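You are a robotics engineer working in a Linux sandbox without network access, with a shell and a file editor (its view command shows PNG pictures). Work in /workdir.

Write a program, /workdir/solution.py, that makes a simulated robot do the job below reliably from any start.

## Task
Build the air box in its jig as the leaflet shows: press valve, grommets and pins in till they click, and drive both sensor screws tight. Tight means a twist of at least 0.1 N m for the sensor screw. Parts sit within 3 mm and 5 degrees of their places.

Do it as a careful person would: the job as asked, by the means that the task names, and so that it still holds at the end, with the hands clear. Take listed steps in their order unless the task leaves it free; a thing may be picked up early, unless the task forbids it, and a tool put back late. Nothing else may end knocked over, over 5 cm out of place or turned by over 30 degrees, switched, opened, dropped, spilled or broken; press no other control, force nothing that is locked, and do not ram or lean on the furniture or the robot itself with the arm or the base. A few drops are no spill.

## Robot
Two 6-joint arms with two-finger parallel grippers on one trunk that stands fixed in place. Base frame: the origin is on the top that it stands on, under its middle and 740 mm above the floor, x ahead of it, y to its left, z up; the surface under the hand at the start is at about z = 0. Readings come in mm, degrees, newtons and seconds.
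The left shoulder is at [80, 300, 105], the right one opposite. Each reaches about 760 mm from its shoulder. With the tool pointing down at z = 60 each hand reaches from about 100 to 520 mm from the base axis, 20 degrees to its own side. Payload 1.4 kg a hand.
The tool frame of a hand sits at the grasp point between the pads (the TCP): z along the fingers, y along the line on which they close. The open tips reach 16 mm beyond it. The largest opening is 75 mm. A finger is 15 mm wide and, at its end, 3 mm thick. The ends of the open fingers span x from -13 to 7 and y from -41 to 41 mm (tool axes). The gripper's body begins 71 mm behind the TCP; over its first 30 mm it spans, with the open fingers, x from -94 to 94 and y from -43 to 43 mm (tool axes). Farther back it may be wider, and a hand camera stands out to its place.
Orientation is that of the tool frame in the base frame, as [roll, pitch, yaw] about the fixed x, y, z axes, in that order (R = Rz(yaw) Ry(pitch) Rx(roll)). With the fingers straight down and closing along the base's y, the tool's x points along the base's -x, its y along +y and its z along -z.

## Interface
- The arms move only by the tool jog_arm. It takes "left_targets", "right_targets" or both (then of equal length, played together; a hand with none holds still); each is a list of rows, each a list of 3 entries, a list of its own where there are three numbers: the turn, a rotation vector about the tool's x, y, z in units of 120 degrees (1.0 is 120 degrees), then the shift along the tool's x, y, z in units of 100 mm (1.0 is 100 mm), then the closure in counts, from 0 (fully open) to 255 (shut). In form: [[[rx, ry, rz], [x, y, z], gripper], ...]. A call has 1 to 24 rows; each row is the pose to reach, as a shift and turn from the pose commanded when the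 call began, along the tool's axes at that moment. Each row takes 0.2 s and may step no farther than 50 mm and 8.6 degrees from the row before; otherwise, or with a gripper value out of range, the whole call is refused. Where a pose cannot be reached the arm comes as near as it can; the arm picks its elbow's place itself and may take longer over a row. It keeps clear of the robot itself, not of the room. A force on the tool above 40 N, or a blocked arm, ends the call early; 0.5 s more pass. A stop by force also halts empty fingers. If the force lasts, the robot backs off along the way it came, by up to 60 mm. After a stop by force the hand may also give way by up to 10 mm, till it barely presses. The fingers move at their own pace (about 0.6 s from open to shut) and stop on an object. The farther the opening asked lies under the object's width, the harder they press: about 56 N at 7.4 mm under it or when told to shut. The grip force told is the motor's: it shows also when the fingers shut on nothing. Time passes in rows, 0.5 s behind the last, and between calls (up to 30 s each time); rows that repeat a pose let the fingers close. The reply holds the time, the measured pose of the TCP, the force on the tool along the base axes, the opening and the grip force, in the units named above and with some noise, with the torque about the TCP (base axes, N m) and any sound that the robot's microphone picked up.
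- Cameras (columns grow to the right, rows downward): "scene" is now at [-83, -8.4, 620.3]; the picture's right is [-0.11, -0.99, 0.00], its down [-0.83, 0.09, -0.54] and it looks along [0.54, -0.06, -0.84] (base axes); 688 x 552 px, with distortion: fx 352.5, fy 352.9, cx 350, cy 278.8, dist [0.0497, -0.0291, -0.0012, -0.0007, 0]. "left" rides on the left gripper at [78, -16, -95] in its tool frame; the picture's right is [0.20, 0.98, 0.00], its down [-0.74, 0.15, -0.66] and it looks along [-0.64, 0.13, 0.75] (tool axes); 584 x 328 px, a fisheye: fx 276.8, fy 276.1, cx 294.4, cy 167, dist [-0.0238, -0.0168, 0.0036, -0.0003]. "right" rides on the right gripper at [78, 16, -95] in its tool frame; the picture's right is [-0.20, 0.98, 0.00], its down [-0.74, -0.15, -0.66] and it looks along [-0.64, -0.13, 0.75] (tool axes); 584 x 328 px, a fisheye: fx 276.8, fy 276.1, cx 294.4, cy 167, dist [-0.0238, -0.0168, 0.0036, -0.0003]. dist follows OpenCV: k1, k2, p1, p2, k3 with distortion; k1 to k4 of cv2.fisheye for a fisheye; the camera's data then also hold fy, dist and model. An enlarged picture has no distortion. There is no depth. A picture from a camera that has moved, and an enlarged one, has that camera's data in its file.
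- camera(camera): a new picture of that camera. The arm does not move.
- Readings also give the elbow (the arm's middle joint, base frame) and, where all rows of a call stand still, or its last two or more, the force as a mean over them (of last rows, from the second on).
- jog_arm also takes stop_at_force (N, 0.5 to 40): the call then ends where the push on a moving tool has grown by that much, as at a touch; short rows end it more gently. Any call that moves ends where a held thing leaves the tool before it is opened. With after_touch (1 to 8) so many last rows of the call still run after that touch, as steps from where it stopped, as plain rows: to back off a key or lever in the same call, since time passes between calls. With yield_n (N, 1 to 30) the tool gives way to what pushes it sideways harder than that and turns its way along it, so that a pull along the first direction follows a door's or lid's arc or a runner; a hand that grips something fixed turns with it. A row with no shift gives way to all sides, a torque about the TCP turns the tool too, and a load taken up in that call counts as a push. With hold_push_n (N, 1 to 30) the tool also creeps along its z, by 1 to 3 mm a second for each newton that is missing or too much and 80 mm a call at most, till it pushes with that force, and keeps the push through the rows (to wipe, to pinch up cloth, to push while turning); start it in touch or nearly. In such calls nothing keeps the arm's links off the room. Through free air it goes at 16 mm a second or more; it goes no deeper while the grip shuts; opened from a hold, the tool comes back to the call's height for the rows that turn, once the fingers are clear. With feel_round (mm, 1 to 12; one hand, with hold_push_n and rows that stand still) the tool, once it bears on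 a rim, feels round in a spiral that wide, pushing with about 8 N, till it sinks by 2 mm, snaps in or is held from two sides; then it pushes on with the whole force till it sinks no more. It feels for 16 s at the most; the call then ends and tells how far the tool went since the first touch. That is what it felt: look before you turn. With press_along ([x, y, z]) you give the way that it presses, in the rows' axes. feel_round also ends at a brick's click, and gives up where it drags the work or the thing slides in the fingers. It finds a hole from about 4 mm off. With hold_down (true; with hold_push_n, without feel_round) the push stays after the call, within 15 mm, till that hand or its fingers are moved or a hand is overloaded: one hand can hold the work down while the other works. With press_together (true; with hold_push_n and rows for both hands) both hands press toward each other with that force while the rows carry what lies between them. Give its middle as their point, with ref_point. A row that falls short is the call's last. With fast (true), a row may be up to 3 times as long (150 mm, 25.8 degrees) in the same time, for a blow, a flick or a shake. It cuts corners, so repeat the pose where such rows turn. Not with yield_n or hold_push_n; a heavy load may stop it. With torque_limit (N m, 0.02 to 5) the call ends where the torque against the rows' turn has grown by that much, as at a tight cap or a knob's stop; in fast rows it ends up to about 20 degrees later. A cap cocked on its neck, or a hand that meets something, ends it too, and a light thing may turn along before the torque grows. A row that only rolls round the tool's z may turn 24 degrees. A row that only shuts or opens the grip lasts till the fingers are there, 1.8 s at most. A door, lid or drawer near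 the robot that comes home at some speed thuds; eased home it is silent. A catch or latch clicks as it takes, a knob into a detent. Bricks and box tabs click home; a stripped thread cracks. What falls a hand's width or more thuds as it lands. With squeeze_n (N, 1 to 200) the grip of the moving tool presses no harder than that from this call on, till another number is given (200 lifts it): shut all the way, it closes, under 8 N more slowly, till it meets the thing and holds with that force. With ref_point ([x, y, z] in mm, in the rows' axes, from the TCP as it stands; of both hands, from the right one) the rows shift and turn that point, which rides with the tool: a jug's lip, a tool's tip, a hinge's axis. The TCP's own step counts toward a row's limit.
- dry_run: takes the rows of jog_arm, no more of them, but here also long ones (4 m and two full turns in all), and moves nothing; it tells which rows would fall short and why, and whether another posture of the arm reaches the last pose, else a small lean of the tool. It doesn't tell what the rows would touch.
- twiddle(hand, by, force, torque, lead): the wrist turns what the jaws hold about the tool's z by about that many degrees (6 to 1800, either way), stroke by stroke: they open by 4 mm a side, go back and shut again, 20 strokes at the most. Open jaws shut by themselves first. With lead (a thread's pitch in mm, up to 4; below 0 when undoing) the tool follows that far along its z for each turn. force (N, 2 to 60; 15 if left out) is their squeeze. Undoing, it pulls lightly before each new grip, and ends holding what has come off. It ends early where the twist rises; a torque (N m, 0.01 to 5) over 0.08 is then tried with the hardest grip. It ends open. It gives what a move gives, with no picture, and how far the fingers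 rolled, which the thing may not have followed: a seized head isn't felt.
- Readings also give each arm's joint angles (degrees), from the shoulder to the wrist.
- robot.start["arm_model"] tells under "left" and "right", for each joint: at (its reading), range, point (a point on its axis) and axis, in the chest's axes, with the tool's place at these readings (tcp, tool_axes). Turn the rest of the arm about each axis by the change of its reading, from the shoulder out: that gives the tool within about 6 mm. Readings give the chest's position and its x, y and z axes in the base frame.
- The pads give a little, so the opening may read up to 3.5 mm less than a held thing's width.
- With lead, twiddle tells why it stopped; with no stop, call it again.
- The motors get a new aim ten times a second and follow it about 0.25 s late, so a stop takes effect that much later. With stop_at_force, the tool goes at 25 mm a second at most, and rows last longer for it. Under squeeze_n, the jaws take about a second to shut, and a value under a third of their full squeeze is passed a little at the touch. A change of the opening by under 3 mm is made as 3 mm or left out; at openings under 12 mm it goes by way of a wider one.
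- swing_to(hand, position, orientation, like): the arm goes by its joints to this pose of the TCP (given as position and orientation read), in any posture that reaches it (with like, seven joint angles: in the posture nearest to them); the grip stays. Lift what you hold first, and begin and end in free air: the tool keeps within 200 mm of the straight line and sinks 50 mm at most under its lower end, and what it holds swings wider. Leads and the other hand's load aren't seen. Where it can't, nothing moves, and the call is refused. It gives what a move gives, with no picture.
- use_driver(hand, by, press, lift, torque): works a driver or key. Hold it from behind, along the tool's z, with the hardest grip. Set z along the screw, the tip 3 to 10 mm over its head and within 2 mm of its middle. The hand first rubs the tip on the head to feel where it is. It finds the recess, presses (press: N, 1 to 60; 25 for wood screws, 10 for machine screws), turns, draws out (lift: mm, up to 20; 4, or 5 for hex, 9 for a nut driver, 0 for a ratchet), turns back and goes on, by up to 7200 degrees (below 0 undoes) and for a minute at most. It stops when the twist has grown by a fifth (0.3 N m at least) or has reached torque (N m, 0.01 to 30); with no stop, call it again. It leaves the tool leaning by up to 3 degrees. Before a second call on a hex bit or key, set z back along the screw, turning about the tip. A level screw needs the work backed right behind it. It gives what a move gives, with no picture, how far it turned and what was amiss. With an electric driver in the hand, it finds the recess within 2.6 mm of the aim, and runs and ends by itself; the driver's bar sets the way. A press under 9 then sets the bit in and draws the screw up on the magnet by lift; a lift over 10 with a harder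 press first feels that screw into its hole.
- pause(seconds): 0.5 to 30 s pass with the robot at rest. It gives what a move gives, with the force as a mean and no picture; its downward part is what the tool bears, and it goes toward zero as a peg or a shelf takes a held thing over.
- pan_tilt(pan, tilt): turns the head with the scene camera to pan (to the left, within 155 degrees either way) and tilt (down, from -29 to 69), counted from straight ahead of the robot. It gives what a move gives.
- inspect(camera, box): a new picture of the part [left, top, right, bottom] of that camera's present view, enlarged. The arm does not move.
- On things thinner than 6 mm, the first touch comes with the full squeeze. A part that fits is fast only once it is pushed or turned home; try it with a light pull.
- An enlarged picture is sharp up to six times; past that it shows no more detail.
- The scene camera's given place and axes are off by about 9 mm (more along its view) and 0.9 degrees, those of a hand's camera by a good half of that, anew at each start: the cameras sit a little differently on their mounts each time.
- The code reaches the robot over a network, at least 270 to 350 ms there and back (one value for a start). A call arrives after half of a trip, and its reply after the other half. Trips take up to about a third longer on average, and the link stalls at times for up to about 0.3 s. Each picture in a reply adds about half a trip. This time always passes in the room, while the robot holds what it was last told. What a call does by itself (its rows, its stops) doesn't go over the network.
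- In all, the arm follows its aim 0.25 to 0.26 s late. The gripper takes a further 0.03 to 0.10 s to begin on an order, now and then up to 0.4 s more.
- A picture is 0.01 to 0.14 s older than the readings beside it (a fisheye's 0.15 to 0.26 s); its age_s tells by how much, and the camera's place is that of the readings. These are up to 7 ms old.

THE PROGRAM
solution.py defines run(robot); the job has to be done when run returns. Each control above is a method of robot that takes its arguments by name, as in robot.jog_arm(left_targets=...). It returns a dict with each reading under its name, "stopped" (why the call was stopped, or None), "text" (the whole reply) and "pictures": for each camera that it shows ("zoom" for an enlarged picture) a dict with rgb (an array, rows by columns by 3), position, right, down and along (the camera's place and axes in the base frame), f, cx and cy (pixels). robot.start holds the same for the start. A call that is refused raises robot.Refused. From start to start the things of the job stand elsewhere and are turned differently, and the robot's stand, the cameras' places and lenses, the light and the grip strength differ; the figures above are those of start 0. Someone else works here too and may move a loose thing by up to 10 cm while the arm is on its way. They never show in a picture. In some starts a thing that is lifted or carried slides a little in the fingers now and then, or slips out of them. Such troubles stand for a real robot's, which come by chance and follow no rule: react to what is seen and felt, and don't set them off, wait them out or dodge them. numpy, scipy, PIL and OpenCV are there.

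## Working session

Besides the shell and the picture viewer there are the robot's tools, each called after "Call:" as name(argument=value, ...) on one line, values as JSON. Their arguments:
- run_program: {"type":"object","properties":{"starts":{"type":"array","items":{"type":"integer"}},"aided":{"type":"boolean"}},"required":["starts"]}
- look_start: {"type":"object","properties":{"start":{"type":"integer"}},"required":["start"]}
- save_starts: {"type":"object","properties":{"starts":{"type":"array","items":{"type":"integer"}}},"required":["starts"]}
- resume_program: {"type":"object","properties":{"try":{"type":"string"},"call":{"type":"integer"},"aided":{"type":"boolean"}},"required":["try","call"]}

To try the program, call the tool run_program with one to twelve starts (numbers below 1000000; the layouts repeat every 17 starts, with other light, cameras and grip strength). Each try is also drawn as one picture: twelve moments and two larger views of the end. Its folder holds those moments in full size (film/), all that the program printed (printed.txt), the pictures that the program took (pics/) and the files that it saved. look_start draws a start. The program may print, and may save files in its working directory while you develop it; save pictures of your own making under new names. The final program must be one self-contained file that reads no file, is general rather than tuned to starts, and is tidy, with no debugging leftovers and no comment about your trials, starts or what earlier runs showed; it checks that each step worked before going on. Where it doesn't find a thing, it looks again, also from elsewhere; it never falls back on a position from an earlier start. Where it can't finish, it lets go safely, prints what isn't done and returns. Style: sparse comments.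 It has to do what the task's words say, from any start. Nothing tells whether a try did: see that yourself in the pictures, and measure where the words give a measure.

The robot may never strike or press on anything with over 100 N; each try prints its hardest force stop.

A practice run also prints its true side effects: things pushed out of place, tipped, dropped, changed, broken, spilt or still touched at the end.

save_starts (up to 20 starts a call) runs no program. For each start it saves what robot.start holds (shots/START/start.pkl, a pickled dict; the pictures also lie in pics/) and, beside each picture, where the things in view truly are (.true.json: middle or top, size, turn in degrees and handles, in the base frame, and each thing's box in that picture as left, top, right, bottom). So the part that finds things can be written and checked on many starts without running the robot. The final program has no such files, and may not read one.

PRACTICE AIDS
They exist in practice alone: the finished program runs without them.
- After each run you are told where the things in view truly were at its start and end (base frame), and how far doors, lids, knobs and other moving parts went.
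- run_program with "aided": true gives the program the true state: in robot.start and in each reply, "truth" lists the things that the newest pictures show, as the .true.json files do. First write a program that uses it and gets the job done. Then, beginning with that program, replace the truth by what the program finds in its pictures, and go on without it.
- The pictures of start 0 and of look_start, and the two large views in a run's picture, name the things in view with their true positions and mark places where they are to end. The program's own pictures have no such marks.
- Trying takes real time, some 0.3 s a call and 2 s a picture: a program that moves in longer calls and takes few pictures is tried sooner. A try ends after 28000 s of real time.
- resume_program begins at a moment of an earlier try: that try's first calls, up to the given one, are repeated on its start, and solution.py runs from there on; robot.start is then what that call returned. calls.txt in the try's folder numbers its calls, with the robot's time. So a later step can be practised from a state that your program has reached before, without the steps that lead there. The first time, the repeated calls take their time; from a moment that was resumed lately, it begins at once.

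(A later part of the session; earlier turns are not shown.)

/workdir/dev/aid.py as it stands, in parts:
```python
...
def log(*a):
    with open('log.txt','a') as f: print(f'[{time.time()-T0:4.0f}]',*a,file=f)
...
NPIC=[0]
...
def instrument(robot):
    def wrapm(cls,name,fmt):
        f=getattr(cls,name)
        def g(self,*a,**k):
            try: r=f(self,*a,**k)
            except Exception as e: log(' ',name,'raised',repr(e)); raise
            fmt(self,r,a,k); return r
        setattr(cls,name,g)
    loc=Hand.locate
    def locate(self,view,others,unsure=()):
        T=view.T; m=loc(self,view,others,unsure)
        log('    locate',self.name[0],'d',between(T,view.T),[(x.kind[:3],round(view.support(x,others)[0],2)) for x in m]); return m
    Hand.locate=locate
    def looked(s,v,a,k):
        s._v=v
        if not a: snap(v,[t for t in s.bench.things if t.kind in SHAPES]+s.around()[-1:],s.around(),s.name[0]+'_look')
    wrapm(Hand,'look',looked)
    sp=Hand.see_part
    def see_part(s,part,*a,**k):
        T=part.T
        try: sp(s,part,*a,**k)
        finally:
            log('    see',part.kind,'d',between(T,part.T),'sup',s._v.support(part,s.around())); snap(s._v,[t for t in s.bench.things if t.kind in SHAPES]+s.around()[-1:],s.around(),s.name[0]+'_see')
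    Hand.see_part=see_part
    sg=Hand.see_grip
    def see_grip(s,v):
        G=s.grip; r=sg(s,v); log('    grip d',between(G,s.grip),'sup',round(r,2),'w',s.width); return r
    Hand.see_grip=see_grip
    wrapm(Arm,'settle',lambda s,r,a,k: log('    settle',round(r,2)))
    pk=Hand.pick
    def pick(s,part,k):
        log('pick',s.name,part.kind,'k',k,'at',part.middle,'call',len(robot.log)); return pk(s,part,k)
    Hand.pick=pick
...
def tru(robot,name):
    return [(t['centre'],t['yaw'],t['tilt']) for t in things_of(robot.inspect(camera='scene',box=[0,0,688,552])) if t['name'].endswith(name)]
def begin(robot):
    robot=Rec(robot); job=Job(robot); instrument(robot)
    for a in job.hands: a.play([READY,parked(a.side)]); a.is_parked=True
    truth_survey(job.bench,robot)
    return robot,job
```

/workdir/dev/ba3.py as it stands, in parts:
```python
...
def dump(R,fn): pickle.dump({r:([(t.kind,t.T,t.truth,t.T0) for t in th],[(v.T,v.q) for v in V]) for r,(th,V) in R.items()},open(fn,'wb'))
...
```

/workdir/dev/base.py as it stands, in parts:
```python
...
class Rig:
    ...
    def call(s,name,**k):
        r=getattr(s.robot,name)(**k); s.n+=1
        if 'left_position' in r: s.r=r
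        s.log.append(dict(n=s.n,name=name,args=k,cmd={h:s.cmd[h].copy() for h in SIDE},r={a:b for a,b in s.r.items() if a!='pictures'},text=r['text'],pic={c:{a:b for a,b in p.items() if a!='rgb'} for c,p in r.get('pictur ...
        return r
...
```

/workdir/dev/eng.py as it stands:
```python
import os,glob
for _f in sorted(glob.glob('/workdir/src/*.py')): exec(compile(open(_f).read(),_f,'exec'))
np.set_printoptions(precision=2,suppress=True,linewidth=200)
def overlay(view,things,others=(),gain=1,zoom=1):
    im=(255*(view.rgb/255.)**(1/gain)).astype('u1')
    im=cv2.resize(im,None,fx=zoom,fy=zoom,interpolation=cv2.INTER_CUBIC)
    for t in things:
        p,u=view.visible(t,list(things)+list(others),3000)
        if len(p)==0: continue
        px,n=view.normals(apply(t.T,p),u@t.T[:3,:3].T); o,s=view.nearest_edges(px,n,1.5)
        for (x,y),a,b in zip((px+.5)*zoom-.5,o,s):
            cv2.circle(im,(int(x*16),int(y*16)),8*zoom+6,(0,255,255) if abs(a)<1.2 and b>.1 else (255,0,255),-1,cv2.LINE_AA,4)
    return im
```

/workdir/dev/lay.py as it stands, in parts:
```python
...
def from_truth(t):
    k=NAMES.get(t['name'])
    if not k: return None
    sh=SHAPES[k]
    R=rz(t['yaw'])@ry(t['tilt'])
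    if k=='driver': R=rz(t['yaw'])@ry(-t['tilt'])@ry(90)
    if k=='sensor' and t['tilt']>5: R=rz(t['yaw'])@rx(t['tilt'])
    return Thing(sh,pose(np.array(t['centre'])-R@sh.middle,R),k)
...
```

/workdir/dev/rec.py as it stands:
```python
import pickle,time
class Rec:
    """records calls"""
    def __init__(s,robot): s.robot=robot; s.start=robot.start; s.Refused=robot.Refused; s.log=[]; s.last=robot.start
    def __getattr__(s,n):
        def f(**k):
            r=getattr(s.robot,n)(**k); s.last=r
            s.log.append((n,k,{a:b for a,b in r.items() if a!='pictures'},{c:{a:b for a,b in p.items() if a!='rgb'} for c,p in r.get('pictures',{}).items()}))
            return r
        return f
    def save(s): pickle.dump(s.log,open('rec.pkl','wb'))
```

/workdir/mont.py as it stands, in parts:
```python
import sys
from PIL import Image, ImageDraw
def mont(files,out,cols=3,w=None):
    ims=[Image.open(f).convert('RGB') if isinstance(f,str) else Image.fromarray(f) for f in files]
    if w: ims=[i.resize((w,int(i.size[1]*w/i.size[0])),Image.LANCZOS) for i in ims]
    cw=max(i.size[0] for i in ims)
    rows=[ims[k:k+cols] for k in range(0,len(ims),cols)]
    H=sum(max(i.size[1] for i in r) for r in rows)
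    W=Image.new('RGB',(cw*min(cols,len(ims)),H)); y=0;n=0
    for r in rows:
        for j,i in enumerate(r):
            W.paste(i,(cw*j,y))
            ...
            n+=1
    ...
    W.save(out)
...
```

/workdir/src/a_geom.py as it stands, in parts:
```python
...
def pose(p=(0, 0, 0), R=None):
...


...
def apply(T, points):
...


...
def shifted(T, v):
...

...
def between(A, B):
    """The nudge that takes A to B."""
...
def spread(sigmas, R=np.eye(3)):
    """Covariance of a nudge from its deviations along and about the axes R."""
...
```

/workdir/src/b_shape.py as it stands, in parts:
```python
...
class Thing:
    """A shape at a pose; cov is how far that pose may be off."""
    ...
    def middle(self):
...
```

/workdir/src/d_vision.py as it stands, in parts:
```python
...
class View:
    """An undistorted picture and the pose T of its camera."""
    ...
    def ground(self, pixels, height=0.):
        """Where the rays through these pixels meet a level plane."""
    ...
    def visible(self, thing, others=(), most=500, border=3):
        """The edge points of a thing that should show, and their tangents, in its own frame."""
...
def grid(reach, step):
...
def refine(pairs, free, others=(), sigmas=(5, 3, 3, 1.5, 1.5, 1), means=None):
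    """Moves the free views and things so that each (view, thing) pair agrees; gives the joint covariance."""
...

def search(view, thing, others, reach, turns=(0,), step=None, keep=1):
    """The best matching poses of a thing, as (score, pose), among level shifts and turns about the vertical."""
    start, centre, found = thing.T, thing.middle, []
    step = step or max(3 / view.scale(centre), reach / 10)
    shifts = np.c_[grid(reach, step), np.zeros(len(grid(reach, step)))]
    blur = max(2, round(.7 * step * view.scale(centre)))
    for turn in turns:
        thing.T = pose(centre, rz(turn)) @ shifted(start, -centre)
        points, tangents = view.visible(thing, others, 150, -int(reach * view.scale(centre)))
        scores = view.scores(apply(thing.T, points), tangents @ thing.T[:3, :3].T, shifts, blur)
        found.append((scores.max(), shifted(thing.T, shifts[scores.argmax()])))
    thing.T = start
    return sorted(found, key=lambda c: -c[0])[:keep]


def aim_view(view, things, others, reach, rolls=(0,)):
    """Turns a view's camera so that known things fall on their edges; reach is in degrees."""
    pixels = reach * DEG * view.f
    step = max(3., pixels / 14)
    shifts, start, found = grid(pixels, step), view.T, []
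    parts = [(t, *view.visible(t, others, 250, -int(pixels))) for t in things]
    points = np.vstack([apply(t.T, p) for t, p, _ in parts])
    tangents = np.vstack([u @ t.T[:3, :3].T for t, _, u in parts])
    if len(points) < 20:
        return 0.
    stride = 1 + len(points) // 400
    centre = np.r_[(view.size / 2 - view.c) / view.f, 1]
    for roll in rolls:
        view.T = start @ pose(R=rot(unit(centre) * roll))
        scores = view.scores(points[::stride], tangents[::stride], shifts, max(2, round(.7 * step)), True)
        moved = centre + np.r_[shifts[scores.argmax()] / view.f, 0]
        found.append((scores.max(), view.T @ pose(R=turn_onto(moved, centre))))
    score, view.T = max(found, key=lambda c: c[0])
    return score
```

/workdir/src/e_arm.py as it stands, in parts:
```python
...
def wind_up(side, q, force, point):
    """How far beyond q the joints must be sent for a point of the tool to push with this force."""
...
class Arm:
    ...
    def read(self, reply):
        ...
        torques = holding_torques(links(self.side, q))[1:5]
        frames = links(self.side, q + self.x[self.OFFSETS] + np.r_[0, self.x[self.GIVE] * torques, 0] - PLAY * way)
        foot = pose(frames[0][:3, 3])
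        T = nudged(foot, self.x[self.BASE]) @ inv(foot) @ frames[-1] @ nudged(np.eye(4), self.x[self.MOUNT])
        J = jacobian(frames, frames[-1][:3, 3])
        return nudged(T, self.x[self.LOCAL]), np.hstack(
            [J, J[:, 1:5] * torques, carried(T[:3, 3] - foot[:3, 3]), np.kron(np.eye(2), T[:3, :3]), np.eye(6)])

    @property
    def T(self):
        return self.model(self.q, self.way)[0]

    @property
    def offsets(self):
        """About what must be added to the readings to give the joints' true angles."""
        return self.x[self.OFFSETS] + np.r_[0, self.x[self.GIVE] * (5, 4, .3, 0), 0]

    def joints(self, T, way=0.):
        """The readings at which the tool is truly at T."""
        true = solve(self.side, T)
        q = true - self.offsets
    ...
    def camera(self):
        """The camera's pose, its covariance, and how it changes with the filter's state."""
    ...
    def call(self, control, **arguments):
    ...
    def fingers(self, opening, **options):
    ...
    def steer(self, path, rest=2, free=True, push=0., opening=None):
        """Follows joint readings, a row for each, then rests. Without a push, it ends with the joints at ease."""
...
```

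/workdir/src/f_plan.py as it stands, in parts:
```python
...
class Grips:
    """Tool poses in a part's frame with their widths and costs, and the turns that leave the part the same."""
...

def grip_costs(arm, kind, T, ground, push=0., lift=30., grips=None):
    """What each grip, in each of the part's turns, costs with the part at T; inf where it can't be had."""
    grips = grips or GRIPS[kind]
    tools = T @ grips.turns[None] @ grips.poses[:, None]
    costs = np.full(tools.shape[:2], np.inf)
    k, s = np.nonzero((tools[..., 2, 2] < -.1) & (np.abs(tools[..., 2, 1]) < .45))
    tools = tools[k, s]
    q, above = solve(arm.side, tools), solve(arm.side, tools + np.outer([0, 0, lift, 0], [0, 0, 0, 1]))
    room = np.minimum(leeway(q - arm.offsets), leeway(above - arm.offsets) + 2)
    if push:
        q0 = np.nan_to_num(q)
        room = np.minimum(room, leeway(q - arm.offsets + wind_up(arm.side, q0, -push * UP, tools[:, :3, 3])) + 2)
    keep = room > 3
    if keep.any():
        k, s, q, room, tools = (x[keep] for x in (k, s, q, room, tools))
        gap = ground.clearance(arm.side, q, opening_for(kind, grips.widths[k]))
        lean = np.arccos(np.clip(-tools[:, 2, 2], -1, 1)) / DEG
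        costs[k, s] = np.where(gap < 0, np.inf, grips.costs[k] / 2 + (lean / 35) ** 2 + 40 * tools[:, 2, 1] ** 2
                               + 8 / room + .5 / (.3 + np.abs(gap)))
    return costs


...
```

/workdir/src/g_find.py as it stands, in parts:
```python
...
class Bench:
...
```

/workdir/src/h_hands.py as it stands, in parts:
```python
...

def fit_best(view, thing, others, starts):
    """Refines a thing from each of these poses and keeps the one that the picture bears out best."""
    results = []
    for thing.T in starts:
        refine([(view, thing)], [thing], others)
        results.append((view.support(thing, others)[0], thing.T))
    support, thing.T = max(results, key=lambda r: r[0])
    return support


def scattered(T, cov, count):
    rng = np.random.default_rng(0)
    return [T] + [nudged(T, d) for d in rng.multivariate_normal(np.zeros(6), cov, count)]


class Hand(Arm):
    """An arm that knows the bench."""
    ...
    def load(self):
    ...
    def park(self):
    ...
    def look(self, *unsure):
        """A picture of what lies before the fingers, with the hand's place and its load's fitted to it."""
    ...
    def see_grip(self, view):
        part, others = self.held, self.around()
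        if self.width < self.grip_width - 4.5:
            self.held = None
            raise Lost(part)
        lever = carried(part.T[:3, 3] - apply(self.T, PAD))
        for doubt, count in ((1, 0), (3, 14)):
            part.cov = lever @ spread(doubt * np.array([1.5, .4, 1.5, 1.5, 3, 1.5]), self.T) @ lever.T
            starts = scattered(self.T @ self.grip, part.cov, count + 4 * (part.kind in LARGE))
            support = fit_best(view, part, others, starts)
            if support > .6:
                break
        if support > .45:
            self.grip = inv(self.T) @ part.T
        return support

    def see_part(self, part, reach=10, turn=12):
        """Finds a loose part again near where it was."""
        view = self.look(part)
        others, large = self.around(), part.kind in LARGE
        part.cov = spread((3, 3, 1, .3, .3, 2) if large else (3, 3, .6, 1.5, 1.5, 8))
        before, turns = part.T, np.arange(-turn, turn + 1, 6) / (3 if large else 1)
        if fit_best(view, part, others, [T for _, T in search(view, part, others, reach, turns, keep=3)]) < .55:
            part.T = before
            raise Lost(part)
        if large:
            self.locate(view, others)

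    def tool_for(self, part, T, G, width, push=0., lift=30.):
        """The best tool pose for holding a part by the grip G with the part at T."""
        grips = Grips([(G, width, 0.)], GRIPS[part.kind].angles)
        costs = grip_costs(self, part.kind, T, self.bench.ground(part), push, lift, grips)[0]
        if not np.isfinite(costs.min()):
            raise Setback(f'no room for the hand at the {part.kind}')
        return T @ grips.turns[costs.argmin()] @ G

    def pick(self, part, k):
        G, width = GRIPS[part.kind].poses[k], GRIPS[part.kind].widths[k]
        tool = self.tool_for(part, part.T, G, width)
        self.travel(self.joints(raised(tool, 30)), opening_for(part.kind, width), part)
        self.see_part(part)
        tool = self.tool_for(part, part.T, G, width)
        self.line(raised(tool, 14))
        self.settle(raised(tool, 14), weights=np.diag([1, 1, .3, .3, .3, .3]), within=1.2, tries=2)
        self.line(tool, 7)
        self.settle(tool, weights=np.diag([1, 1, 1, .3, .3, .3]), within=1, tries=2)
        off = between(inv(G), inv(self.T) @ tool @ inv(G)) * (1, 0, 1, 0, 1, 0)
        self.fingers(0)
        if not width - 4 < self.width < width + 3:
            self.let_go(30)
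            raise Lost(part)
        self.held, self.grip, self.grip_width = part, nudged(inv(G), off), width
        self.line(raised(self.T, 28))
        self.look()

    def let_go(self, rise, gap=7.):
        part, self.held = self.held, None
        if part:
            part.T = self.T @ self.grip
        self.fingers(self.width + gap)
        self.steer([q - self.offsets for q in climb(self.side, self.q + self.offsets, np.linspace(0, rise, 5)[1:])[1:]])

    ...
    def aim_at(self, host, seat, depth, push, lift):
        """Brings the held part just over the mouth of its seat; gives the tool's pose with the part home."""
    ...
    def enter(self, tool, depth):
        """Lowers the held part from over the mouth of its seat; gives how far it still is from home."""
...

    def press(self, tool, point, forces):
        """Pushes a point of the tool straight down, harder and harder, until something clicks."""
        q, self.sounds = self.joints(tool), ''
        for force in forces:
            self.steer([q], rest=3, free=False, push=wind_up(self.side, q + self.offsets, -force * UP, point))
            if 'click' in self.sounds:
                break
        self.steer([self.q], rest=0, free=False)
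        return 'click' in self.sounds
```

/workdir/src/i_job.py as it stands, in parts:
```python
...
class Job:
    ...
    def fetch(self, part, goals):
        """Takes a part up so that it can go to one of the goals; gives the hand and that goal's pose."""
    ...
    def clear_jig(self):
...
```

View /workdir/pics/m.png

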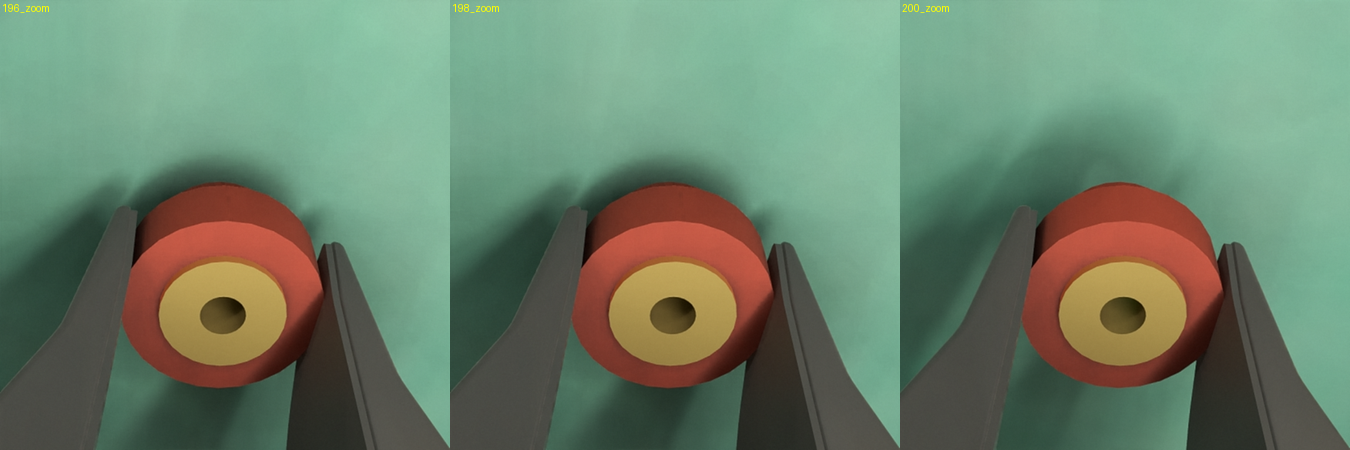

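```bash
cd /workdir; python - <<'E'
p='/workdir/src/d_vision.py'; s=open(p).read()
old=s[s.index("def search("):s.index("def aim_view")]
s=s.replace(old,'''def search(view, thing, others, reach, turns=(0,), keep=1, frame=None):
    """The best matching poses of a thing, as (score, pose), among shifts in a frame's plane and turns about its z.

    Without a frame, the shifts are level and the turns are about the thing's middle.
    """
    start, found = thing.T, []
    frame = pose(thing.middle) if frame is None else frame
    scale = view.scale(thing.middle)
    step = max(2.5 / scale, reach / 10)
    shifts = grid(reach, step) @ frame[:3, :2].T
    for turn in turns:
        thing.T = frame @ pose(R=rz(turn)) @ inv(frame) @ start
        points, tangents = view.visible(thing, others, 150, -int(reach * scale))
        scores = view.scores(apply(thing.T, points), tangents @ thing.T[:3, :3].T, shifts, max(2, round(.7 * step * scale)))
        scores -= .02 * norm(shifts, axis=1) / reach
        found.append((scores.max(), shifted(thing.T, shifts[scores.argmax()])))
    thing.T = start
    return sorted(found, key=lambda c: -c[0])[:keep]


''')
open(p,'w').write(s)
p='/workdir/src/h_hands.py'; s=open(p).read()
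old=s[s.index("        for doubt, count in"):s.index("    def see_part")]
s=s.replace(old,'''        part.cov = lever @ spread((1.5, .7, 1.5, 1.5, 3, 1.5), self.T) @ lever.T
        between_pads, before = self.T @ pose(PAD, rx(-90)), part.T
        support = fit_best(view, part, others, [before] + [
            T for _, T in search(view, part, others, 3, (-3, 0, 3), 2, between_pads)])
        if support < .75:
            starts, part.T = [part.T], before
            starts += [T for _, T in search(view, part, others, 12, np.arange(-60, 61, 3 if part.kind in LARGE else 6), 5, between_pads)]
            support = fit_best(view, part, others, starts, .01)
        if support > .45:
            self.grip = inv(self.T) @ part.T
        return support

''')
old=s[s.index("def fit_best"):s.index("def scattered")]
s=s.replace(old,'''def fit_best(view, thing, others, starts, bias=0.):
    """Refines a thing from each of these poses and keeps the one that the picture bears out best.

    With a bias, a pose that lies far from the first one has to be that much better for each mm or degree.
    """
    results = []
    for thing.T in starts:
        refine([(view, thing)], [thing], others, (3, 3, 2, 1.5, 1.5, 1))
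        support = view.support(thing, others)[0]
        results.append((support - bias * min(10, norm(between(starts[0], thing.T))), support, thing.T))
    _, support, thing.T = max(results, key=lambda r: r[0])
    return support


''')
s=s.replace('''    def tool_for(self, part, T, G, width, push=0., lift=30.):
        """The best tool pose for holding a part by the grip G with the part at T."""
        grips = Grips([(G, width, 0.)], GRIPS[part.kind].angles)
        costs = grip_costs(self, part.kind, T, self.bench.ground(part), push, lift, grips)[0]
''','''    def tool_for(self, part, T, G, width, push=0., lift=30., stay=.001):
        """The best tool pose for holding a part by the grip G with the part at T; stay is the cost of a degree's turn."""
        grips = Grips([(G, width, 0.)], GRIPS[part.kind].angles)
        costs = grip_costs(self, part.kind, T, self.bench.ground(part), push, lift, grips)[0]
        costs += [stay * norm(between(self.T, T @ turn @ G)[3:]) for turn in grips.turns]
''')
s=s.replace('''        self.see_part(part)
        tool = self.tool_for(part, part.T, G, width)
''','''        self.see_part(part)
        tool = self.tool_for(part, part.T, G, width, stay=.1)
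''')
s=s.replace('''        self.look()
        tool = self.tool_for(part, T, inv(self.grip), self.grip_width)
''','''        self.look()
        tool = self.tool_for(part, T, inv(self.grip), self.grip_width, stay=.1)
''')
s=s.replace("        before, turns = part.T, np.arange(-turn, turn + 1, 6) / (3 if large else 1)\n","        before, turns = part.T, np.arange(-turn, turn + 1, 6) / (3 if large else 1)\n        if part.kind in HEADS and abs(part.T[2, 2]) > .95:\n            turns = [0]\n")
s=s.replace("'click' in self.sounds","self.clicked")
s=s.replace("    def press(self","""    @property
    def clicked(self):
        return 'snap' in self.sounds or 'click' in self.sounds

    def press(self""")
open(p,'w').write(s)
p='/workdir/dev/lay.py'; s=open(p).read()
s=s.replace("    if k=='driver'","    if k in ('pin','screw') or (k in HEADS and 20<t['tilt']<160): R=rz(t['yaw'])@ry(-t['tilt'])\n    if k=='driver'")
open(p,'w').write(s)
p='/workdir/dev/aid.py'; s=open(p).read()
s=s.replace("    wrapm(Hand,'look',looked)\n","""    wrapm(Hand,'look',looked)
    pic=Arm.picture
    def picture(s,*a):
        v=pic(s,*a); os.makedirs('st',exist_ok=True)
        d={k:getattr(s,k) for k in ('name','x','P','q','way','eye','given_eye','grip','grip_width','width')}
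        pickle.dump(dict(arm=d,held=s.bench.things.index(s.held) if s.held else None,things=[(t.kind,t.T,t.cov) for t in s.bench.things],pic=dict(rgb=cv2.imencode('.png',v.rgb)[1],f=v.f,cx=v.c[0]+.5,cy=v.c[1]+.5)),open(f'st/{NPIC[0]+1:03d}.pkl','wb'))
        return v
    Arm.picture=picture
""")
s+='''
def restore(path):
    d=pickle.load(open(path,'rb'))
    class R: start=pickle.load(open('/workdir/shots/0/start.pkl','rb'))
    b=Bench(R); all_=[]
    for k,T,c in d['things']:
        t=Thing(SHAPES.get(k),T,k); t.cov=c; all_.append(t)
    b.things=[t for t in all_ if t.shape]
    h=Hand(R,d['arm']['name'],b); h.__dict__.update(d['arm']); h.held=all_[d['held']] if d['held'] is not None else None
    p=d['pic']; p['rgb']=cv2.imdecode(p['rgb'],1); v=View(p,None); v.T,v.cov,_=h.camera()
    return h,v
'''
open(p,'w').write(s)
E
cat > solution.py <<'E'
import sys; sys.path.insert(0,'/workdir/dev')
from aid import *
import traceback
def run(robot):
    robot,job=begin(robot); b=job.bench
    try:
        job.clear_jig()
        done=[]
        for kind,host,at,push,lift,depth in [('housing','jig',(0,0,12),0,28,16),('grommet','housing',(*EARS[0],55),30,23,11),('filter','housing',(0,0,23.5),0,54,46),('cover','housing',(0,0,63),0,24,7),('pin','cover',(*LUGS[0],13),30,26,16),('pin','cover',(*LUGS[3],13),30,26,16),('sensor','cover',(*SOCKET,65),10,32,23.7),('screw','cover',(*SCREW_HOLES[1],78.9),0,14,3.4)]:
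            host=b.one(host); 
            for part in [t for t in b.all(kind) if t not in done and t.T[2,2]>-.9]:
                try: hand,T=job.fetch(part,lambda g:[(host.T@pose(at),push,lift)]); break
                except Setback as e: log('setback',e)
            done.append(part)
            tool=hand.aim_at(host,pose(at),depth,push,lift)
            hand.enter(tool,depth)
            if push:
                q=hand.joints(tool); p=apply(host.T,at); hand.sounds=''
                for f in (4,8,12,16,20,25,30):
                    if f>push or hand.clicked: break
                    hand.steer([q],rest=3,free=False,push=wind_up(hand.side,q+hand.offsets,-f*UP,p))
                    log('  F',f,between(tool,hand.T),hand.force)
                hand.steer([q],free=False); log('  ease',between(tool,hand.T),hand.force)
            hand.let_go(35); part.T=host.T@pose(at)
            try: hand.see_part(part)
            except Lost: pass
            log('placed',kind,between(host.T@pose(at),part.T),tru(robot,kind),'call',len(robot.log))
        for h in job.hands: h.park()
    except Exception as e: log(traceback.format_exc()[-600:])
    robot.save()
E
```

```text
(no output)
```

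Call:
run_program(starts=[17,27], aided=true)

```text
start 17: the program ran to its end; ended at 101 s after 41 calls; force stops 0; side effects: ab pin is still touched; picture: runs/016_start17/film.png
truly, at the start (base frame, mm): compact housing middle [482.0, 195.0, 35.0], turned -90.0 degrees; panel filter middle [528.0, -109.0, 29.0], turned -89.0 degrees; compact cover middle [487.0, -422.0, 39.0], turned -98.0 degrees; plug-in sensor middle [190.0, -193.0, 24.0], turned -86.0 degrees; drain valve middle [319.0, -26.0, 21.0], turned -154.0 degrees; mount grommet middle [475.0, -13.0, 11.0], turned 75.0 degrees; mount grommet middle [89.0, 7.0, 11.0], turned -38.0 degrees; mount grommet middle [109.0, 159.0, 11.0], turned 82.0 degrees; locking pin middle [279.0, 29.0, 20.0], turned 41.0 degrees; locking pin middle [230.0, 165.0, 8.0], turned 93.0 degrees; locking pin middle [329.0, 382.0, 8.0], turned 110.0 degrees; locking pin middle [370.0, 110.0, 8.0], turned 27.0 degrees; sensor screw middle [460.0, -265.0, 4.0], turned 12.0 degrees; stubby screwdriver middle [296.0, -455.0, 66.0], turned -87.0 degrees; notebook middle [700.0, 400.0, 7.0], turned -81.0 degrees; leaflet middle [742.0, -65.0, 133.0], turned -93.0 degrees
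truly, at the end (base frame, mm): compact housing middle [482.0, 195.0, 35.0], turned -90.0 degrees; panel filter middle [528.0, -109.0, 29.0], turned -89.0 degrees; compact cover middle [487.0, -422.0, 39.0], turned -98.0 degrees; plug-in sensor middle [190.0, -193.0, 24.0], turned -86.0 degrees; drain valve middle [109.0, -68.0, 9.0], turned -150.0 degrees; mount grommet middle [475.0, -13.0, 11.0], turned 75.0 degrees; mount grommet middle [89.0, 7.0, 11.0], turned -38.0 degrees; mount grommet middle [109.0, 159.0, 11.0], turned 82.0 degrees; locking pin middle [278.0, 30.0, 49.0], turned -49.0 degrees; locking pin middle [230.0, 165.0, 8.0], turned 93.0 degrees; locking pin middle [329.0, 382.0, 8.0], turned 110.0 degrees; locking pin middle [370.0, 110.0, 8.0], turned 27.0 degrees; sensor screw middle [460.0, -265.0, 4.0], turned 12.0 degrees; sensor screw middle [173.0, -413.0, 4.0], turned -73.0 degrees

start 27: the program ran to its end; ended at 221 s after 90 calls; force stops 1, the hardest at 40 N; side effects: ab housing is still touched; picture: runs/016_start27/film.png
truly, at the start (base frame, mm): compact housing middle [464.0, 220.0, 35.0], turned -92.0 degrees; panel filter middle [527.0, -58.0, 29.0], turned -180.0 degrees; compact cover middle [506.0, -460.0, 39.0], turned -165.0 degrees; plug-in sensor middle [299.0, -159.0, 36.0], turned 6.0 degrees; drain valve middle [288.0, -91.0, 21.0], turned 94.0 degrees; mount grommet middle [321.0, 409.0, 11.0], turned 59.0 degrees; mount grommet middle [379.0, -2.0, 23.0], turned -74.0 degrees; mount grommet middle [226.0, 58.0, 11.0], turned 172.0 degrees; locking pin middle [223.0, 344.0, 8.0], turned -147.0 degrees; locking pin middle [222.0, 220.0, 8.0], turned -18.0 degrees; locking pin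 middle [200.0, 257.0, 8.0], turned 96.0 degrees; locking pin middle [274.0, 334.0, 8.0], turned -16.0 degrees; sensor screw middle [111.0, -7.0, 4.0], turned 100.0 degrees; sensor screw middle [431.0, -288.0, 4.0], turned 133.0 degrees; stubby screwdriver middle [296.0, -455.0, 66.0], turned -87.0 degrees; notebook middle [700.0, 400.0, 7.0], turned -81.0 degrees
truly, at the end (base frame, mm): compact housing middle [464.0, 221.0, 35.0], turned -92.0 degrees; panel filter middle [527.0, -58.0, 29.0], turned -180.0 degrees; compact cover middle [506.0, -460.0, 39.0], turned -165.0 degrees; plug-in sensor middle [133.0, -526.0, 24.0], turned 180.0 degrees; drain valve middle [101.0, -85.0, 9.0], turned 135.0 degrees; mount grommet middle [321.0, 409.0, 11.0], turned 59.0 degrees; mount grommet middle [181.0, -65.0, 11.0], turned -77.0 degrees; mount grommet middle [226.0, 58.0, 11.0], turned 172.0 degrees; locking pin middle [223.0, 344.0, 8.0], turned -147.0 degrees; locking pin middle [222.0, 220.0, 8.0], turned -18.0 degrees; locking pin middle [200.0, 257.0, 8.0], turned 96.0 degrees; locking pin middle [274.0, 334.0, 8.0], turned -16.0 degrees; sensor screw middle [111.0, -7.0, 4.0], turned 100.0 degrees; sensor screw middle [431.0, -288.0, 4.0], turned 133.0 degrees; notebook middle [700.0, 400.0, 7.0], turned -81.0 degrees
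```

```bash
cd /workdir; grep -v locate runs/016_start17/log.txt | tail -22 | cut -c1-200; echo;  grep -v locate runs/016_start27/log.txt | tail -24 | cut -c1-250; ls runs/016_start17/ov | tail -2;  python mont.py 3 480 $(ls runs/016_start17/ov/* | tail -2) $(ls runs/016_start27/ov/* | tail -1)
```

```text
[  66] pick right pin k 52 at [279.  29.  20.] call 31
[  70]     see pin d [-0.31  0.97  0.01 -0.24  0.27  0.32] sup (0.943208634853363, 151)
[  73]     settle 0.89
[  77]     settle 1.37
[  82]     grip d [ 1.01 -0.04 -0.7   0.03  0.24  0.28] sup 0.88 w 15.2
[  82]   set_down raised Setback('no room for the hand at the pin')
[  82] Traceback (most recent call last):
  File "solution.py", line 7, in run
    job.clear_jig()
    ~~~~~~~~~~~~~^^
  File "/workdir/src/i_job.py", line 47, in clear_jig
    hand.set_down(T)
    ~~~~~~~~~~~~~^^^
  File "/workdir/dev/aid.py", line 33, in g
    try: r=f(self,*a,**k)
           ~^^^^^^^^^^^^^
  File "/workdir/src/h_hands.py", line 253, in set_down
    tool = self.tool_for(part, T, inv(self.grip), self.grip_width)
  File "/workdir/src/h_hands.py", line 222, in tool_for
    raise Setback(f'no room for the hand at the {part.kind}')
eng.Setback: no room for the hand at the pin


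[  88]     grip d [-0.31 -0.08  0.68  0.05 -0.13 -0.01] sup 0.77 w 19.6
[  94]     grip d [-0.91  0.02  0.96  0.03 -0.11 -0.  ] sup 0.8 w 19.6
[  96]     settle 0.67
[ 101] set_down [104. -84.   8.] call 49
[ 102] pick right grommet k 33 at [379.  -2.  23.] call 49
[ 108]     see grommet d [ 0.06  0.66 -0.19 -0.05  0.1  -0.  ] sup (0.9700223207473755, 298)
[ 111]     settle 0.64
[ 115]     settle 0.78
[ 119]     grip d [-1.96 -0.14  0.74  0.48 -0.34 -0.09] sup 0.95 w 26.6
[ 126]     grip d [ 0.03 -0.01 -0.01  0.25  0.02 -0.04] sup 0.89 w 26.6
[ 129]     settle 0.68
[ 133] set_down [180. -64.  11.] call 66
[ 159] pick left housing k 2 at [463.23 220.57  34.87] call 82
[ 163]     see housing d [ 0.32 -0.7  -0.26  0.23 -0.27  0.05] sup (0.8054575324058533, 547)
[ 166]     settle 0.83
[ 167]     settle 0.73
[ 168]     TEXT ['stops so far: 1, the hardest at 40 N', 'stopped in row 1 (left hand): the force on the tool passed its limit at 40 N (the readings are from after the stop); the commanded pose is now the measured one']
[ 168] setback stopped in row 1 (left hand): the force on the tool passed its limit at 40 N (the readings are from after the stop); the commanded pose is now the measured one
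[ 168] Traceback (most recent call last):
  File "solution.py", line 15, in run
    tool=hand.aim_at(host,pose(at),depth,push,lift)
         ^^^^
UnboundLocalError: cannot access local variable 'hand' where it is not associated with a value

004_r_see.jpg
005_r_look.jpg
```

View /workdir/pics/m.png

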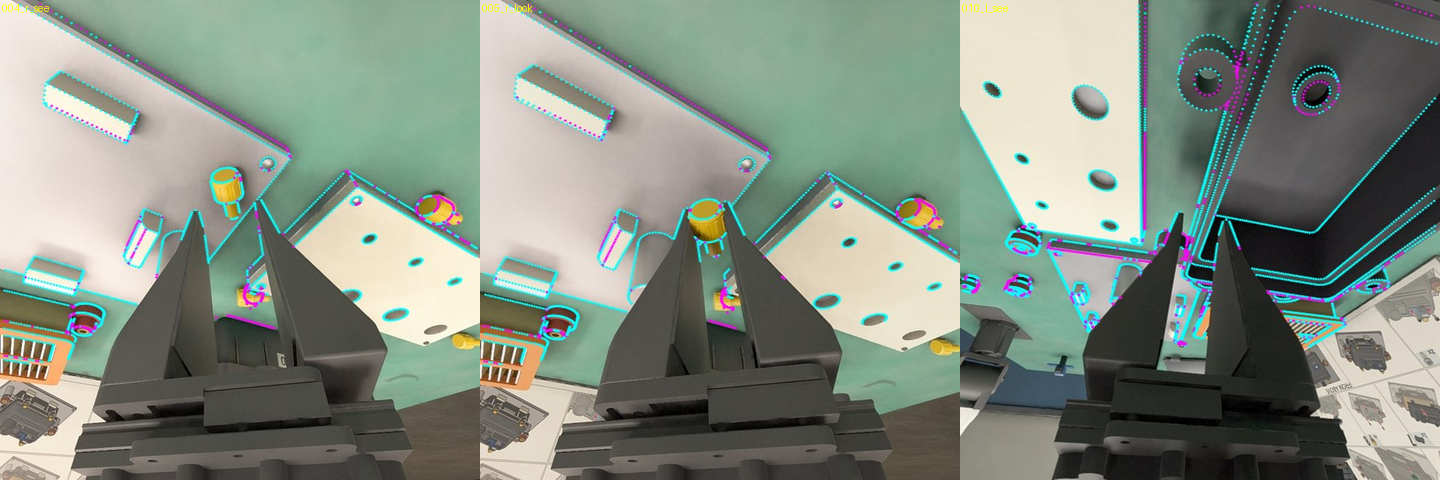

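```bash
cd /workdir; python - <<'E'
import pickle
L=pickle.load(open('/workdir/runs/016_start27/rec.pkl','rb'))
for n,k,r,p in L[-3:]: print(n,r.get('left_position'),r.get('left_width'),r.get('left_gripper_force'),r.get('left_contact_force'),r.get('left_moment'),r.get('time_s'))
p='/workdir/src/f_plan.py'; s=open(p).read()
s=s.replace("lift=30., grips=None):","lift=30., grips=None, slack=0.):").replace("np.where(gap < 0, np.inf,","np.where(gap < -slack, np.inf,").replace("+ .5 / (.3 + np.abs(gap)))","+ .5 / (.3 + np.maximum(gap, 0)) - np.minimum(gap, 0))")
open(p,'w').write(s)
p='/workdir/src/h_hands.py'; s=open(p).read()
s=s.replace("push, lift, grips)[0]","push, lift, grips, 3)[0]")
s=s.replace("        self.fingers(0)\n        if not width","        self.shut()\n        if not width")
s=s.replace("    def let_go(self",'''    def shut(self):
        """Shuts the fingers; their knock on a thin wall may stop the call."""
        try:
            self.fingers(0)
        except Stopped:
            self.fingers(0)

    def let_go(self''')
open(p,'w').write(s)
E
```

```text
jog_arm [398.4, 219.9, 76.1] 20.2 0.1 [2.7, -0.4, 0.5] [-0.01, 0.0, 0.02] 217.4
jog_arm [397.1, 218.6, 75.8] 20.2 0.0 [0.0, -0.2, 0.6] [-0.01, 0.02, -0.04] 219.4
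jog_arm [396.5, 218.4, 77.1] 3.6 49.9 [-0.8, -0.2, -0.5] [0.05, 0.0, 0.0] 220.8
```

Call:
run_program(starts=[17,27], aided=true)

```text
start 17: the program ran to its end; ended at 494 s after 225 calls; force stops 0; side effects: ab pin is still touched; picture: runs/017_start17/film.png
truly, at the start (base frame, mm): compact housing middle [482.0, 195.0, 35.0], turned -90.0 degrees; panel filter middle [528.0, -109.0, 29.0], turned -89.0 degrees; compact cover middle [487.0, -422.0, 39.0], turned -98.0 degrees; plug-in sensor middle [190.0, -193.0, 24.0], turned -86.0 degrees; drain valve middle [319.0, -26.0, 21.0], turned -154.0 degrees; mount grommet middle [475.0, -13.0, 11.0], turned 75.0 degrees; mount grommet middle [89.0, 7.0, 11.0], turned -38.0 degrees; mount grommet middle [109.0, 159.0, 11.0], turned 82.0 degrees; locking pin middle [279.0, 29.0, 20.0], turned 41.0 degrees; locking pin middle [230.0, 165.0, 8.0], turned 93.0 degrees; locking pin middle [329.0, 382.0, 8.0], turned 110.0 degrees; locking pin middle [370.0, 110.0, 8.0], turned 27.0 degrees; sensor screw middle [460.0, -265.0, 4.0], turned 12.0 degrees; stubby screwdriver middle [296.0, -455.0, 66.0], turned -87.0 degrees; notebook middle [700.0, 400.0, 7.0], turned -81.0 degrees; leaflet middle [742.0, -65.0, 133.0], turned -93.0 degrees
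truly, at the end (base frame, mm): compact housing middle [337.0, -99.0, 47.0], turned -90.0 degrees; panel filter middle [337.0, -98.0, 66.0], turned -90.0 degrees; compact cover middle [337.0, -99.0, 115.0], turned -90.0 degrees; plug-in sensor middle [190.0, -193.0, 24.0], turned -86.0 degrees; drain valve middle [109.0, -69.0, 9.0], turned -150.0 degrees; mount grommet middle [475.0, -13.0, 11.0], turned 75.0 degrees; mount grommet middle [336.0, 25.0, 67.0], turned -31.0 degrees; mount grommet middle [109.0, 159.0, 11.0], turned 82.0 degrees; locking pin middle [264.0, -36.0, 103.0], turned -174.0 degrees; locking pin middle [230.0, 165.0, 8.0], turned 93.0 degrees; locking pin middle [329.0, 382.0, 8.0], turned 110.0 degrees; locking pin middle [370.0, 110.0, 8.0], turned 27.0 degrees

start 27: the program ran to its end; ended at 362 s after 159 calls; force stops 0; side effects: ab cover is still touched; picture: runs/017_start27/film.png
truly, at the start (base frame, mm): compact housing middle [464.0, 220.0, 35.0], turned -92.0 degrees; panel filter middle [527.0, -58.0, 29.0], turned -180.0 degrees; compact cover middle [506.0, -460.0, 39.0], turned -165.0 degrees; plug-in sensor middle [299.0, -159.0, 36.0], turned 6.0 degrees; drain valve middle [288.0, -91.0, 21.0], turned 94.0 degrees; mount grommet middle [321.0, 409.0, 11.0], turned 59.0 degrees; mount grommet middle [379.0, -2.0, 23.0], turned -74.0 degrees; mount grommet middle [226.0, 58.0, 11.0], turned 172.0 degrees; locking pin middle [223.0, 344.0, 8.0], turned -147.0 degrees; locking pin middle [222.0, 220.0, 8.0], turned -18.0 degrees; locking pin middle [200.0, 257.0, 8.0], turned 96.0 degrees; locking pin middle [274.0, 334.0, 8.0], turned -16.0 degrees; sensor screw middle [111.0, -7.0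, 4.0], turned 100.0 degrees; sensor screw middle [431.0, -288.0, 4.0], turned 133.0 degrees; stubby screwdriver middle [296.0, -455.0, 66.0], turned -87.0 degrees; notebook middle [700.0, 400.0, 7.0], turned -81.0 degrees
truly, at the end (base frame, mm): compact housing middle [337.0, -100.0, 47.0], turned -90.0 degrees; panel filter middle [527.0, -58.0, 29.0], turned -180.0 degrees; compact cover middle [506.0, -460.0, 39.0], turned -165.0 degrees; plug-in sensor middle [133.0, -526.0, 24.0], turned 180.0 degrees; drain valve middle [103.0, -85.0, 9.0], turned 135.0 degrees; mount grommet middle [336.0, 24.0, 69.0], turned -166.0 degrees; mount grommet middle [180.0, -66.0, 11.0], turned -75.0 degrees; mount grommet middle [226.0, 58.0, 11.0], turned 172.0 degrees; locking pin middle [223.0, 344.0, 8.0], turned -147.0 degrees; locking pin middle [222.0, 220.0, 8.0], turned -18.0 degrees; locking pin middle [200.0, 257.0, 8.0], turned 96.0 degrees; locking pin middle [274.0, 334.0, 8.0], turned -16.0 degrees; sensor screw middle [111.0, -7.0, 4.0], turned 100.0 degrees; sensor screw middle [431.0, -288.0, 4.0], turned 133.0 degrees; pen pot middle [780.0, -430.0, 49.0], turned -90.0 degrees; boxed filter middle [730.0, -650.0, 65.0], turned -102.0 degrees
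```

```bash
cd /workdir; cat > lg.sh <<'E'
#!/bin/bash
# lg.sh RUN FROM_PATTERN [lines]
grep -v -E "locate|^\s+File|^\s+[~^]" runs/$1/log.txt | awk -v p="$2" '$0~p{f=1} f' | head -${3:-80} | sed -E 's/ +/ /g; s/\[ /[/g; s/(0\.[0-9]{2})[0-9]+/\1/g' | cut -c1-170
E
chmod +x lg.sh; ./lg.sh 017_start17 "placed housing" 100; echo; ./lg.sh 017_start27 "placed housing" 60
```

```text
[166] placed housing [1.18 0.36 -0.79 0.17 -0.01 0.11] [([337.0, -99.0, 47.0], -90.0, 0)] call 100
[166] pick left grommet k 33 at [89. 7. 11.] call 100
[170] see grommet d [-0. -1.74 0.42 -0.6 -0.06 0.02] sup (0.96, 300)
[172] settle 0.84
[173] settle 0.67
[178] grip d [0.98 0.06 -1.02 0.03 0.34 -0.01] sup 0.88 w 27.6
[185] grip d [0.67 -0.07 -0.64 -0.2 0.98 0.03] sup 0.81 w 27.6
[189] settle 0.45
[190] grip d [-0.05 0.01 -0.09 -0.11 -0.53 0.02] sup 0.87 w 27.6
[196] TEXT ['heard: snap']
[196] enter left 0.85 off [-0.64 1.28 0.85 -0.04 -0.25 0.17] snd heard: snap call 113
[198] F 4 [-0.48 1.07 0.12 0.08 -0.06 0.17] [-7.3 4.7 1.2]
[200] F 8 [-1.15 0.7 -0.3 0.19 0.05 -0.01] [-5.3 5.1 6.3]
[202] F 12 [-0.8 0.77 -0.6 0.35 0.13 0.06] [-7.2 4.4 9.2]
[204] F 16 [-1.06 0.63 -0.59 0.35 0.11 -0.05] [2.5 -1.4 14. ]
[206] F 20 [-0.82 0.8 -0.9 0.41 0.14 0.05] [-2.5 1.6 12.5]
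[209] F 25 [-1.47 0.86 -1.34 0.46 0.16 -0.11] [2. -1.3 21.2]
[211] F 30 [-1.17 1.26 -1.84 0.48 0.2 -0.02] [-1.2 -0.4 23. ]
[213] ease [-0.89 0.94 0.15 0.18 -0.02 0. ] [1. -0.7 0.8]
[217] see grommet d [0.1 0.32 0.21 -0.85 -0.3 0. ] sup (0.97, 296)
[219] placed grommet [0.2 0.25 0.26 -0.83 -0.28 0.04] [([475.0, -13.0, 11.0], 75.0, 180), ([336.0, 25.0, 67.0], -31.0, 0), ([109.0, 159.0, 11.0], 82.0, 0)] call 125
[225] pick right filter k 20 at [527.43 -108.84 28.66] call 128
[233] see filter d [1.15 -1.87 -0.33 -0.11 0.03 -0.45] sup (0.77, 489)
[234] settle 1.09
[237] settle 0.85
[242] grip d [1.54 0.02 -1.32 -0.54 0.43 -1.06] sup 0.84 w 49.2
[252] grip d [0.09 -0.02 -0.11 -0.03 0.07 -0.01] sup 0.85 w 49.2
[257] settle 0.36
[258] grip d [-0.02 -0.02 0. -0.04 -0.02 0.01] sup 0.86 w 49.2
[264] enter left 3.07 off [0.56 0.94 3.07 -0.2 0.47 0.02] snd call 145
[269] see filter d [2.03 1.66 1.02 -0.31 -0.47 -0.11] sup (0.80, 386)
[270] placed filter [2.15 1.93 1.09 -0.23 -0.52 -0.13] [([337.0, -98.0, 66.0], -90.0, 0)] call 149
[270] pick right cover k 15 at [487.18 -421.18 38.81] call 149
[275] see cover d [-0.43 -1.09 0.4 -0.03 0.15 -0.07] sup (0.80, 566)
[277] settle 1.07
[278] settle 0.93
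[284] grip d [-0.48 -0.09 0.45 0.15 -0.04 0.12] sup 0.78 w 35.6
[297] grip d [-0.01 0.08 0.02 -0.04 0.04 -0. ] sup 0.78 w 35.6
[311] settle 0.31
[312] grip d [-0.01 0.01 0.05 -0. 0. -0. ] sup 0.78 w 35.6
[326] settle 0.55
[328] grip d [0. -0.01 -0.01 0. 0.01 -0. ] sup 0.78 w 35.6
[337] settle 0.49
[338] grip d [-0.01 0. 0. -0. -0. -0. ] sup 0.78 w 35.6
[353] settle 0.5
[359] enter left 0.05 off [-0.83 -1.51 0.05 -0.17 -0.03 -0.17] snd call 184
[364] see cover d [0.53 -0.4 -0.03 -0.07 -0.11 -0.1 ] sup (0.80, 624)
[366] placed cover [0.58 -0.51 -0.06 -0.06 -0.12 -0.09] [([337.0, -99.0, 115.0], -90.0, 0)] call 188
[366] pick right pin k 45 at [84. -544. 8.] call 188
[372] see pin d [2.18 2.53 0.15 0.1 -0. -0.48] sup (0.78, 118)
[375] settle 0.4
[376] TEXT ["right hand out of reach, approached as far as the arm can: row 2 (row 2: the arm would meet the robot's body; short by 8.0 mm and 0.0 degrees)"]
[378] settle 2.65
[382] grip d [-0.02 0.37 -0.36 -0.23 -0.66 -0.23] sup 0.88 w 15.2
[397] grip d [1.61 0.2 -2.17 -0.05 0.99 -0.03] sup 0.92 w 15.2
[421] settle 0.44
[424] grip d [0.35 0.04 -0.28 -0.01 0.69 -0.01] sup 0.89 w 15.2
[441] settle 0.3
[444] grip d [0.07 0.03 -0.25 -0.04 -1.18 -0.05] sup 0.97 w 15.2
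[478] settle 0.45
[482] grip d [0.28 0.05 -0.22 -0.03 1.01 -0.03] sup 0.97 w 15.2
[503] settle 0.44
[525] enter left 18.69 off [3.53 -0.17 18.69 -0.46 -4.39 0.63] snd call 218
[534] F 4 [3.53 -0.44 17.79 -0.93 -4.31 0.82] [-4.6 1.5 12.6]
[544] F 8 [3.44 -0.51 17.24 -1.14 -4.19 0.86] [-3.5 0.7 15.1]
[552] F 12 [3.45 -1.09 16.38 -1.31 -4.24 0.86] [-4.6 2.6 20.5]
[560] F 16 [3.27 -1.81 15.13 -1.48 -4.16 0.82] [-2.6 1.2 24.1]
[568] F 20 [3.23 -0.96 14.88 -1.51 -4.03 0.83] [-3.3 -5.7 23.9]
[574] F 25 [2.95 -2.89 10.49 -2.29 -3.8 0.92] [-2.7 1.9 30.9]
[580] TEXT ['stops so far: 1', 'stopped in row 4 (right hand): the arm was blocked; the commanded pose is now the measured one']
[580] is None else [opening] * len(aims))
 self.call('jog_arm', **{self.name + '_targets': targets}, **options)
 try: call(s,control,**k)
 raise Stopped(reply['stopped'])
eng.Stopped: stopped in row 4 (right hand): the arm was blocked; the commanded pose is now the measured one


[201] placed housing [1.25 -0.66 -0.94 0.09 -0.1 0.15] [([337.0, -100.0, 47.0], -90.0, 0)] call 121
[201] pick left grommet k 36 at [321. 409. 11.] call 121
[206] see grommet d [-0.05 -0.21 0.17 0.17 -0.1 -0.02] sup (0.98, 296)
[209] settle 0.74
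[211] settle 0.71
[216] grip d [0.26 0.34 -1.59 0.01 -0.55 0.01] sup 0.97 w 27.4
[226] grip d [0.4 -0.1 -0.53 0.09 0.27 0. ] sup 0.98 w 27.4
[233] settle 0.43
[234] grip d [0.16 -0.04 -0.19 0.06 0.1 0. ] sup 0.97 w 27.4
[239] settle 0.22
[240] grip d [0.2 -0.03 -0.17 -0.02 0.41 -0. ] sup 0.96 w 27.4
[245] enter left 1.92 off [-0.79 0.67 1.92 -0.12 -0.02 -0.18] snd call 143
[248] F 4 [-0.23 0.85 0.53 0.07 -0.03 -0.07] [-3.6 3.1 2.2]
[250] F 8 [-0.57 0.68 -0.27 0.08 0.16 -0.07] [-3.6 4.2 6.3]
[253] F 12 [-0.27 1.17 0.25 0.24 0.13 0.31] [2.5 -3.1 10.6]
[255] F 16 [-1.32 0.72 -1.86 0.31 0.44 0.1 ] [-0.4 2. 17. ]
[257] F 20 [-1.06 1.51 -1.59 0.4 0.39 0.12] [-1. -0.9 14.9]
[259] F 25 [-1.92 0.89 -2.22 0.44 0.6 0.06] [1.8 0.6 19.5]
[261] F 30 [-3.25 2.69 -4.22 0.81 0.96 0.06] [-2.1 -0.8 22.1]
[263] ease [-0.66 -0.25 1.56 -0.11 0.13 0.11] [-0.2 -0.4 0.5]
[267] see grommet d [0.35 0.48 0.36 0.5 0. 0. ] sup (0.98, 293)
[269] placed grommet [0.37 0.43 0.38 0.5 -0.02 0.02] [([336.0, 24.0, 69.0], -166.0, 0), ([180.0, -66.0, 11.0], -75.0, 0), ([226.0, 58.0, 11.0], 172.0, 0)] call 155
[275] pick right filter k 1 at [526.93 -57.04 28.8 ] call 158
[279] TEXT ['stops so far: 1', 'stopped in row 24 (right hand): the arm was blocked; the commanded pose is now the measured one']
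[279] setback stopped in row 24 (right hand): the arm was blocked; the commanded pose is now the measured one
[279] Traceback (most recent call last):
 tool=hand.aim_at(host,pose(at),depth,push,lift)
 part, large = self.held, self.held.kind in LARGE
AttributeError: 'NoneType' object has no attribute 'kind'
```

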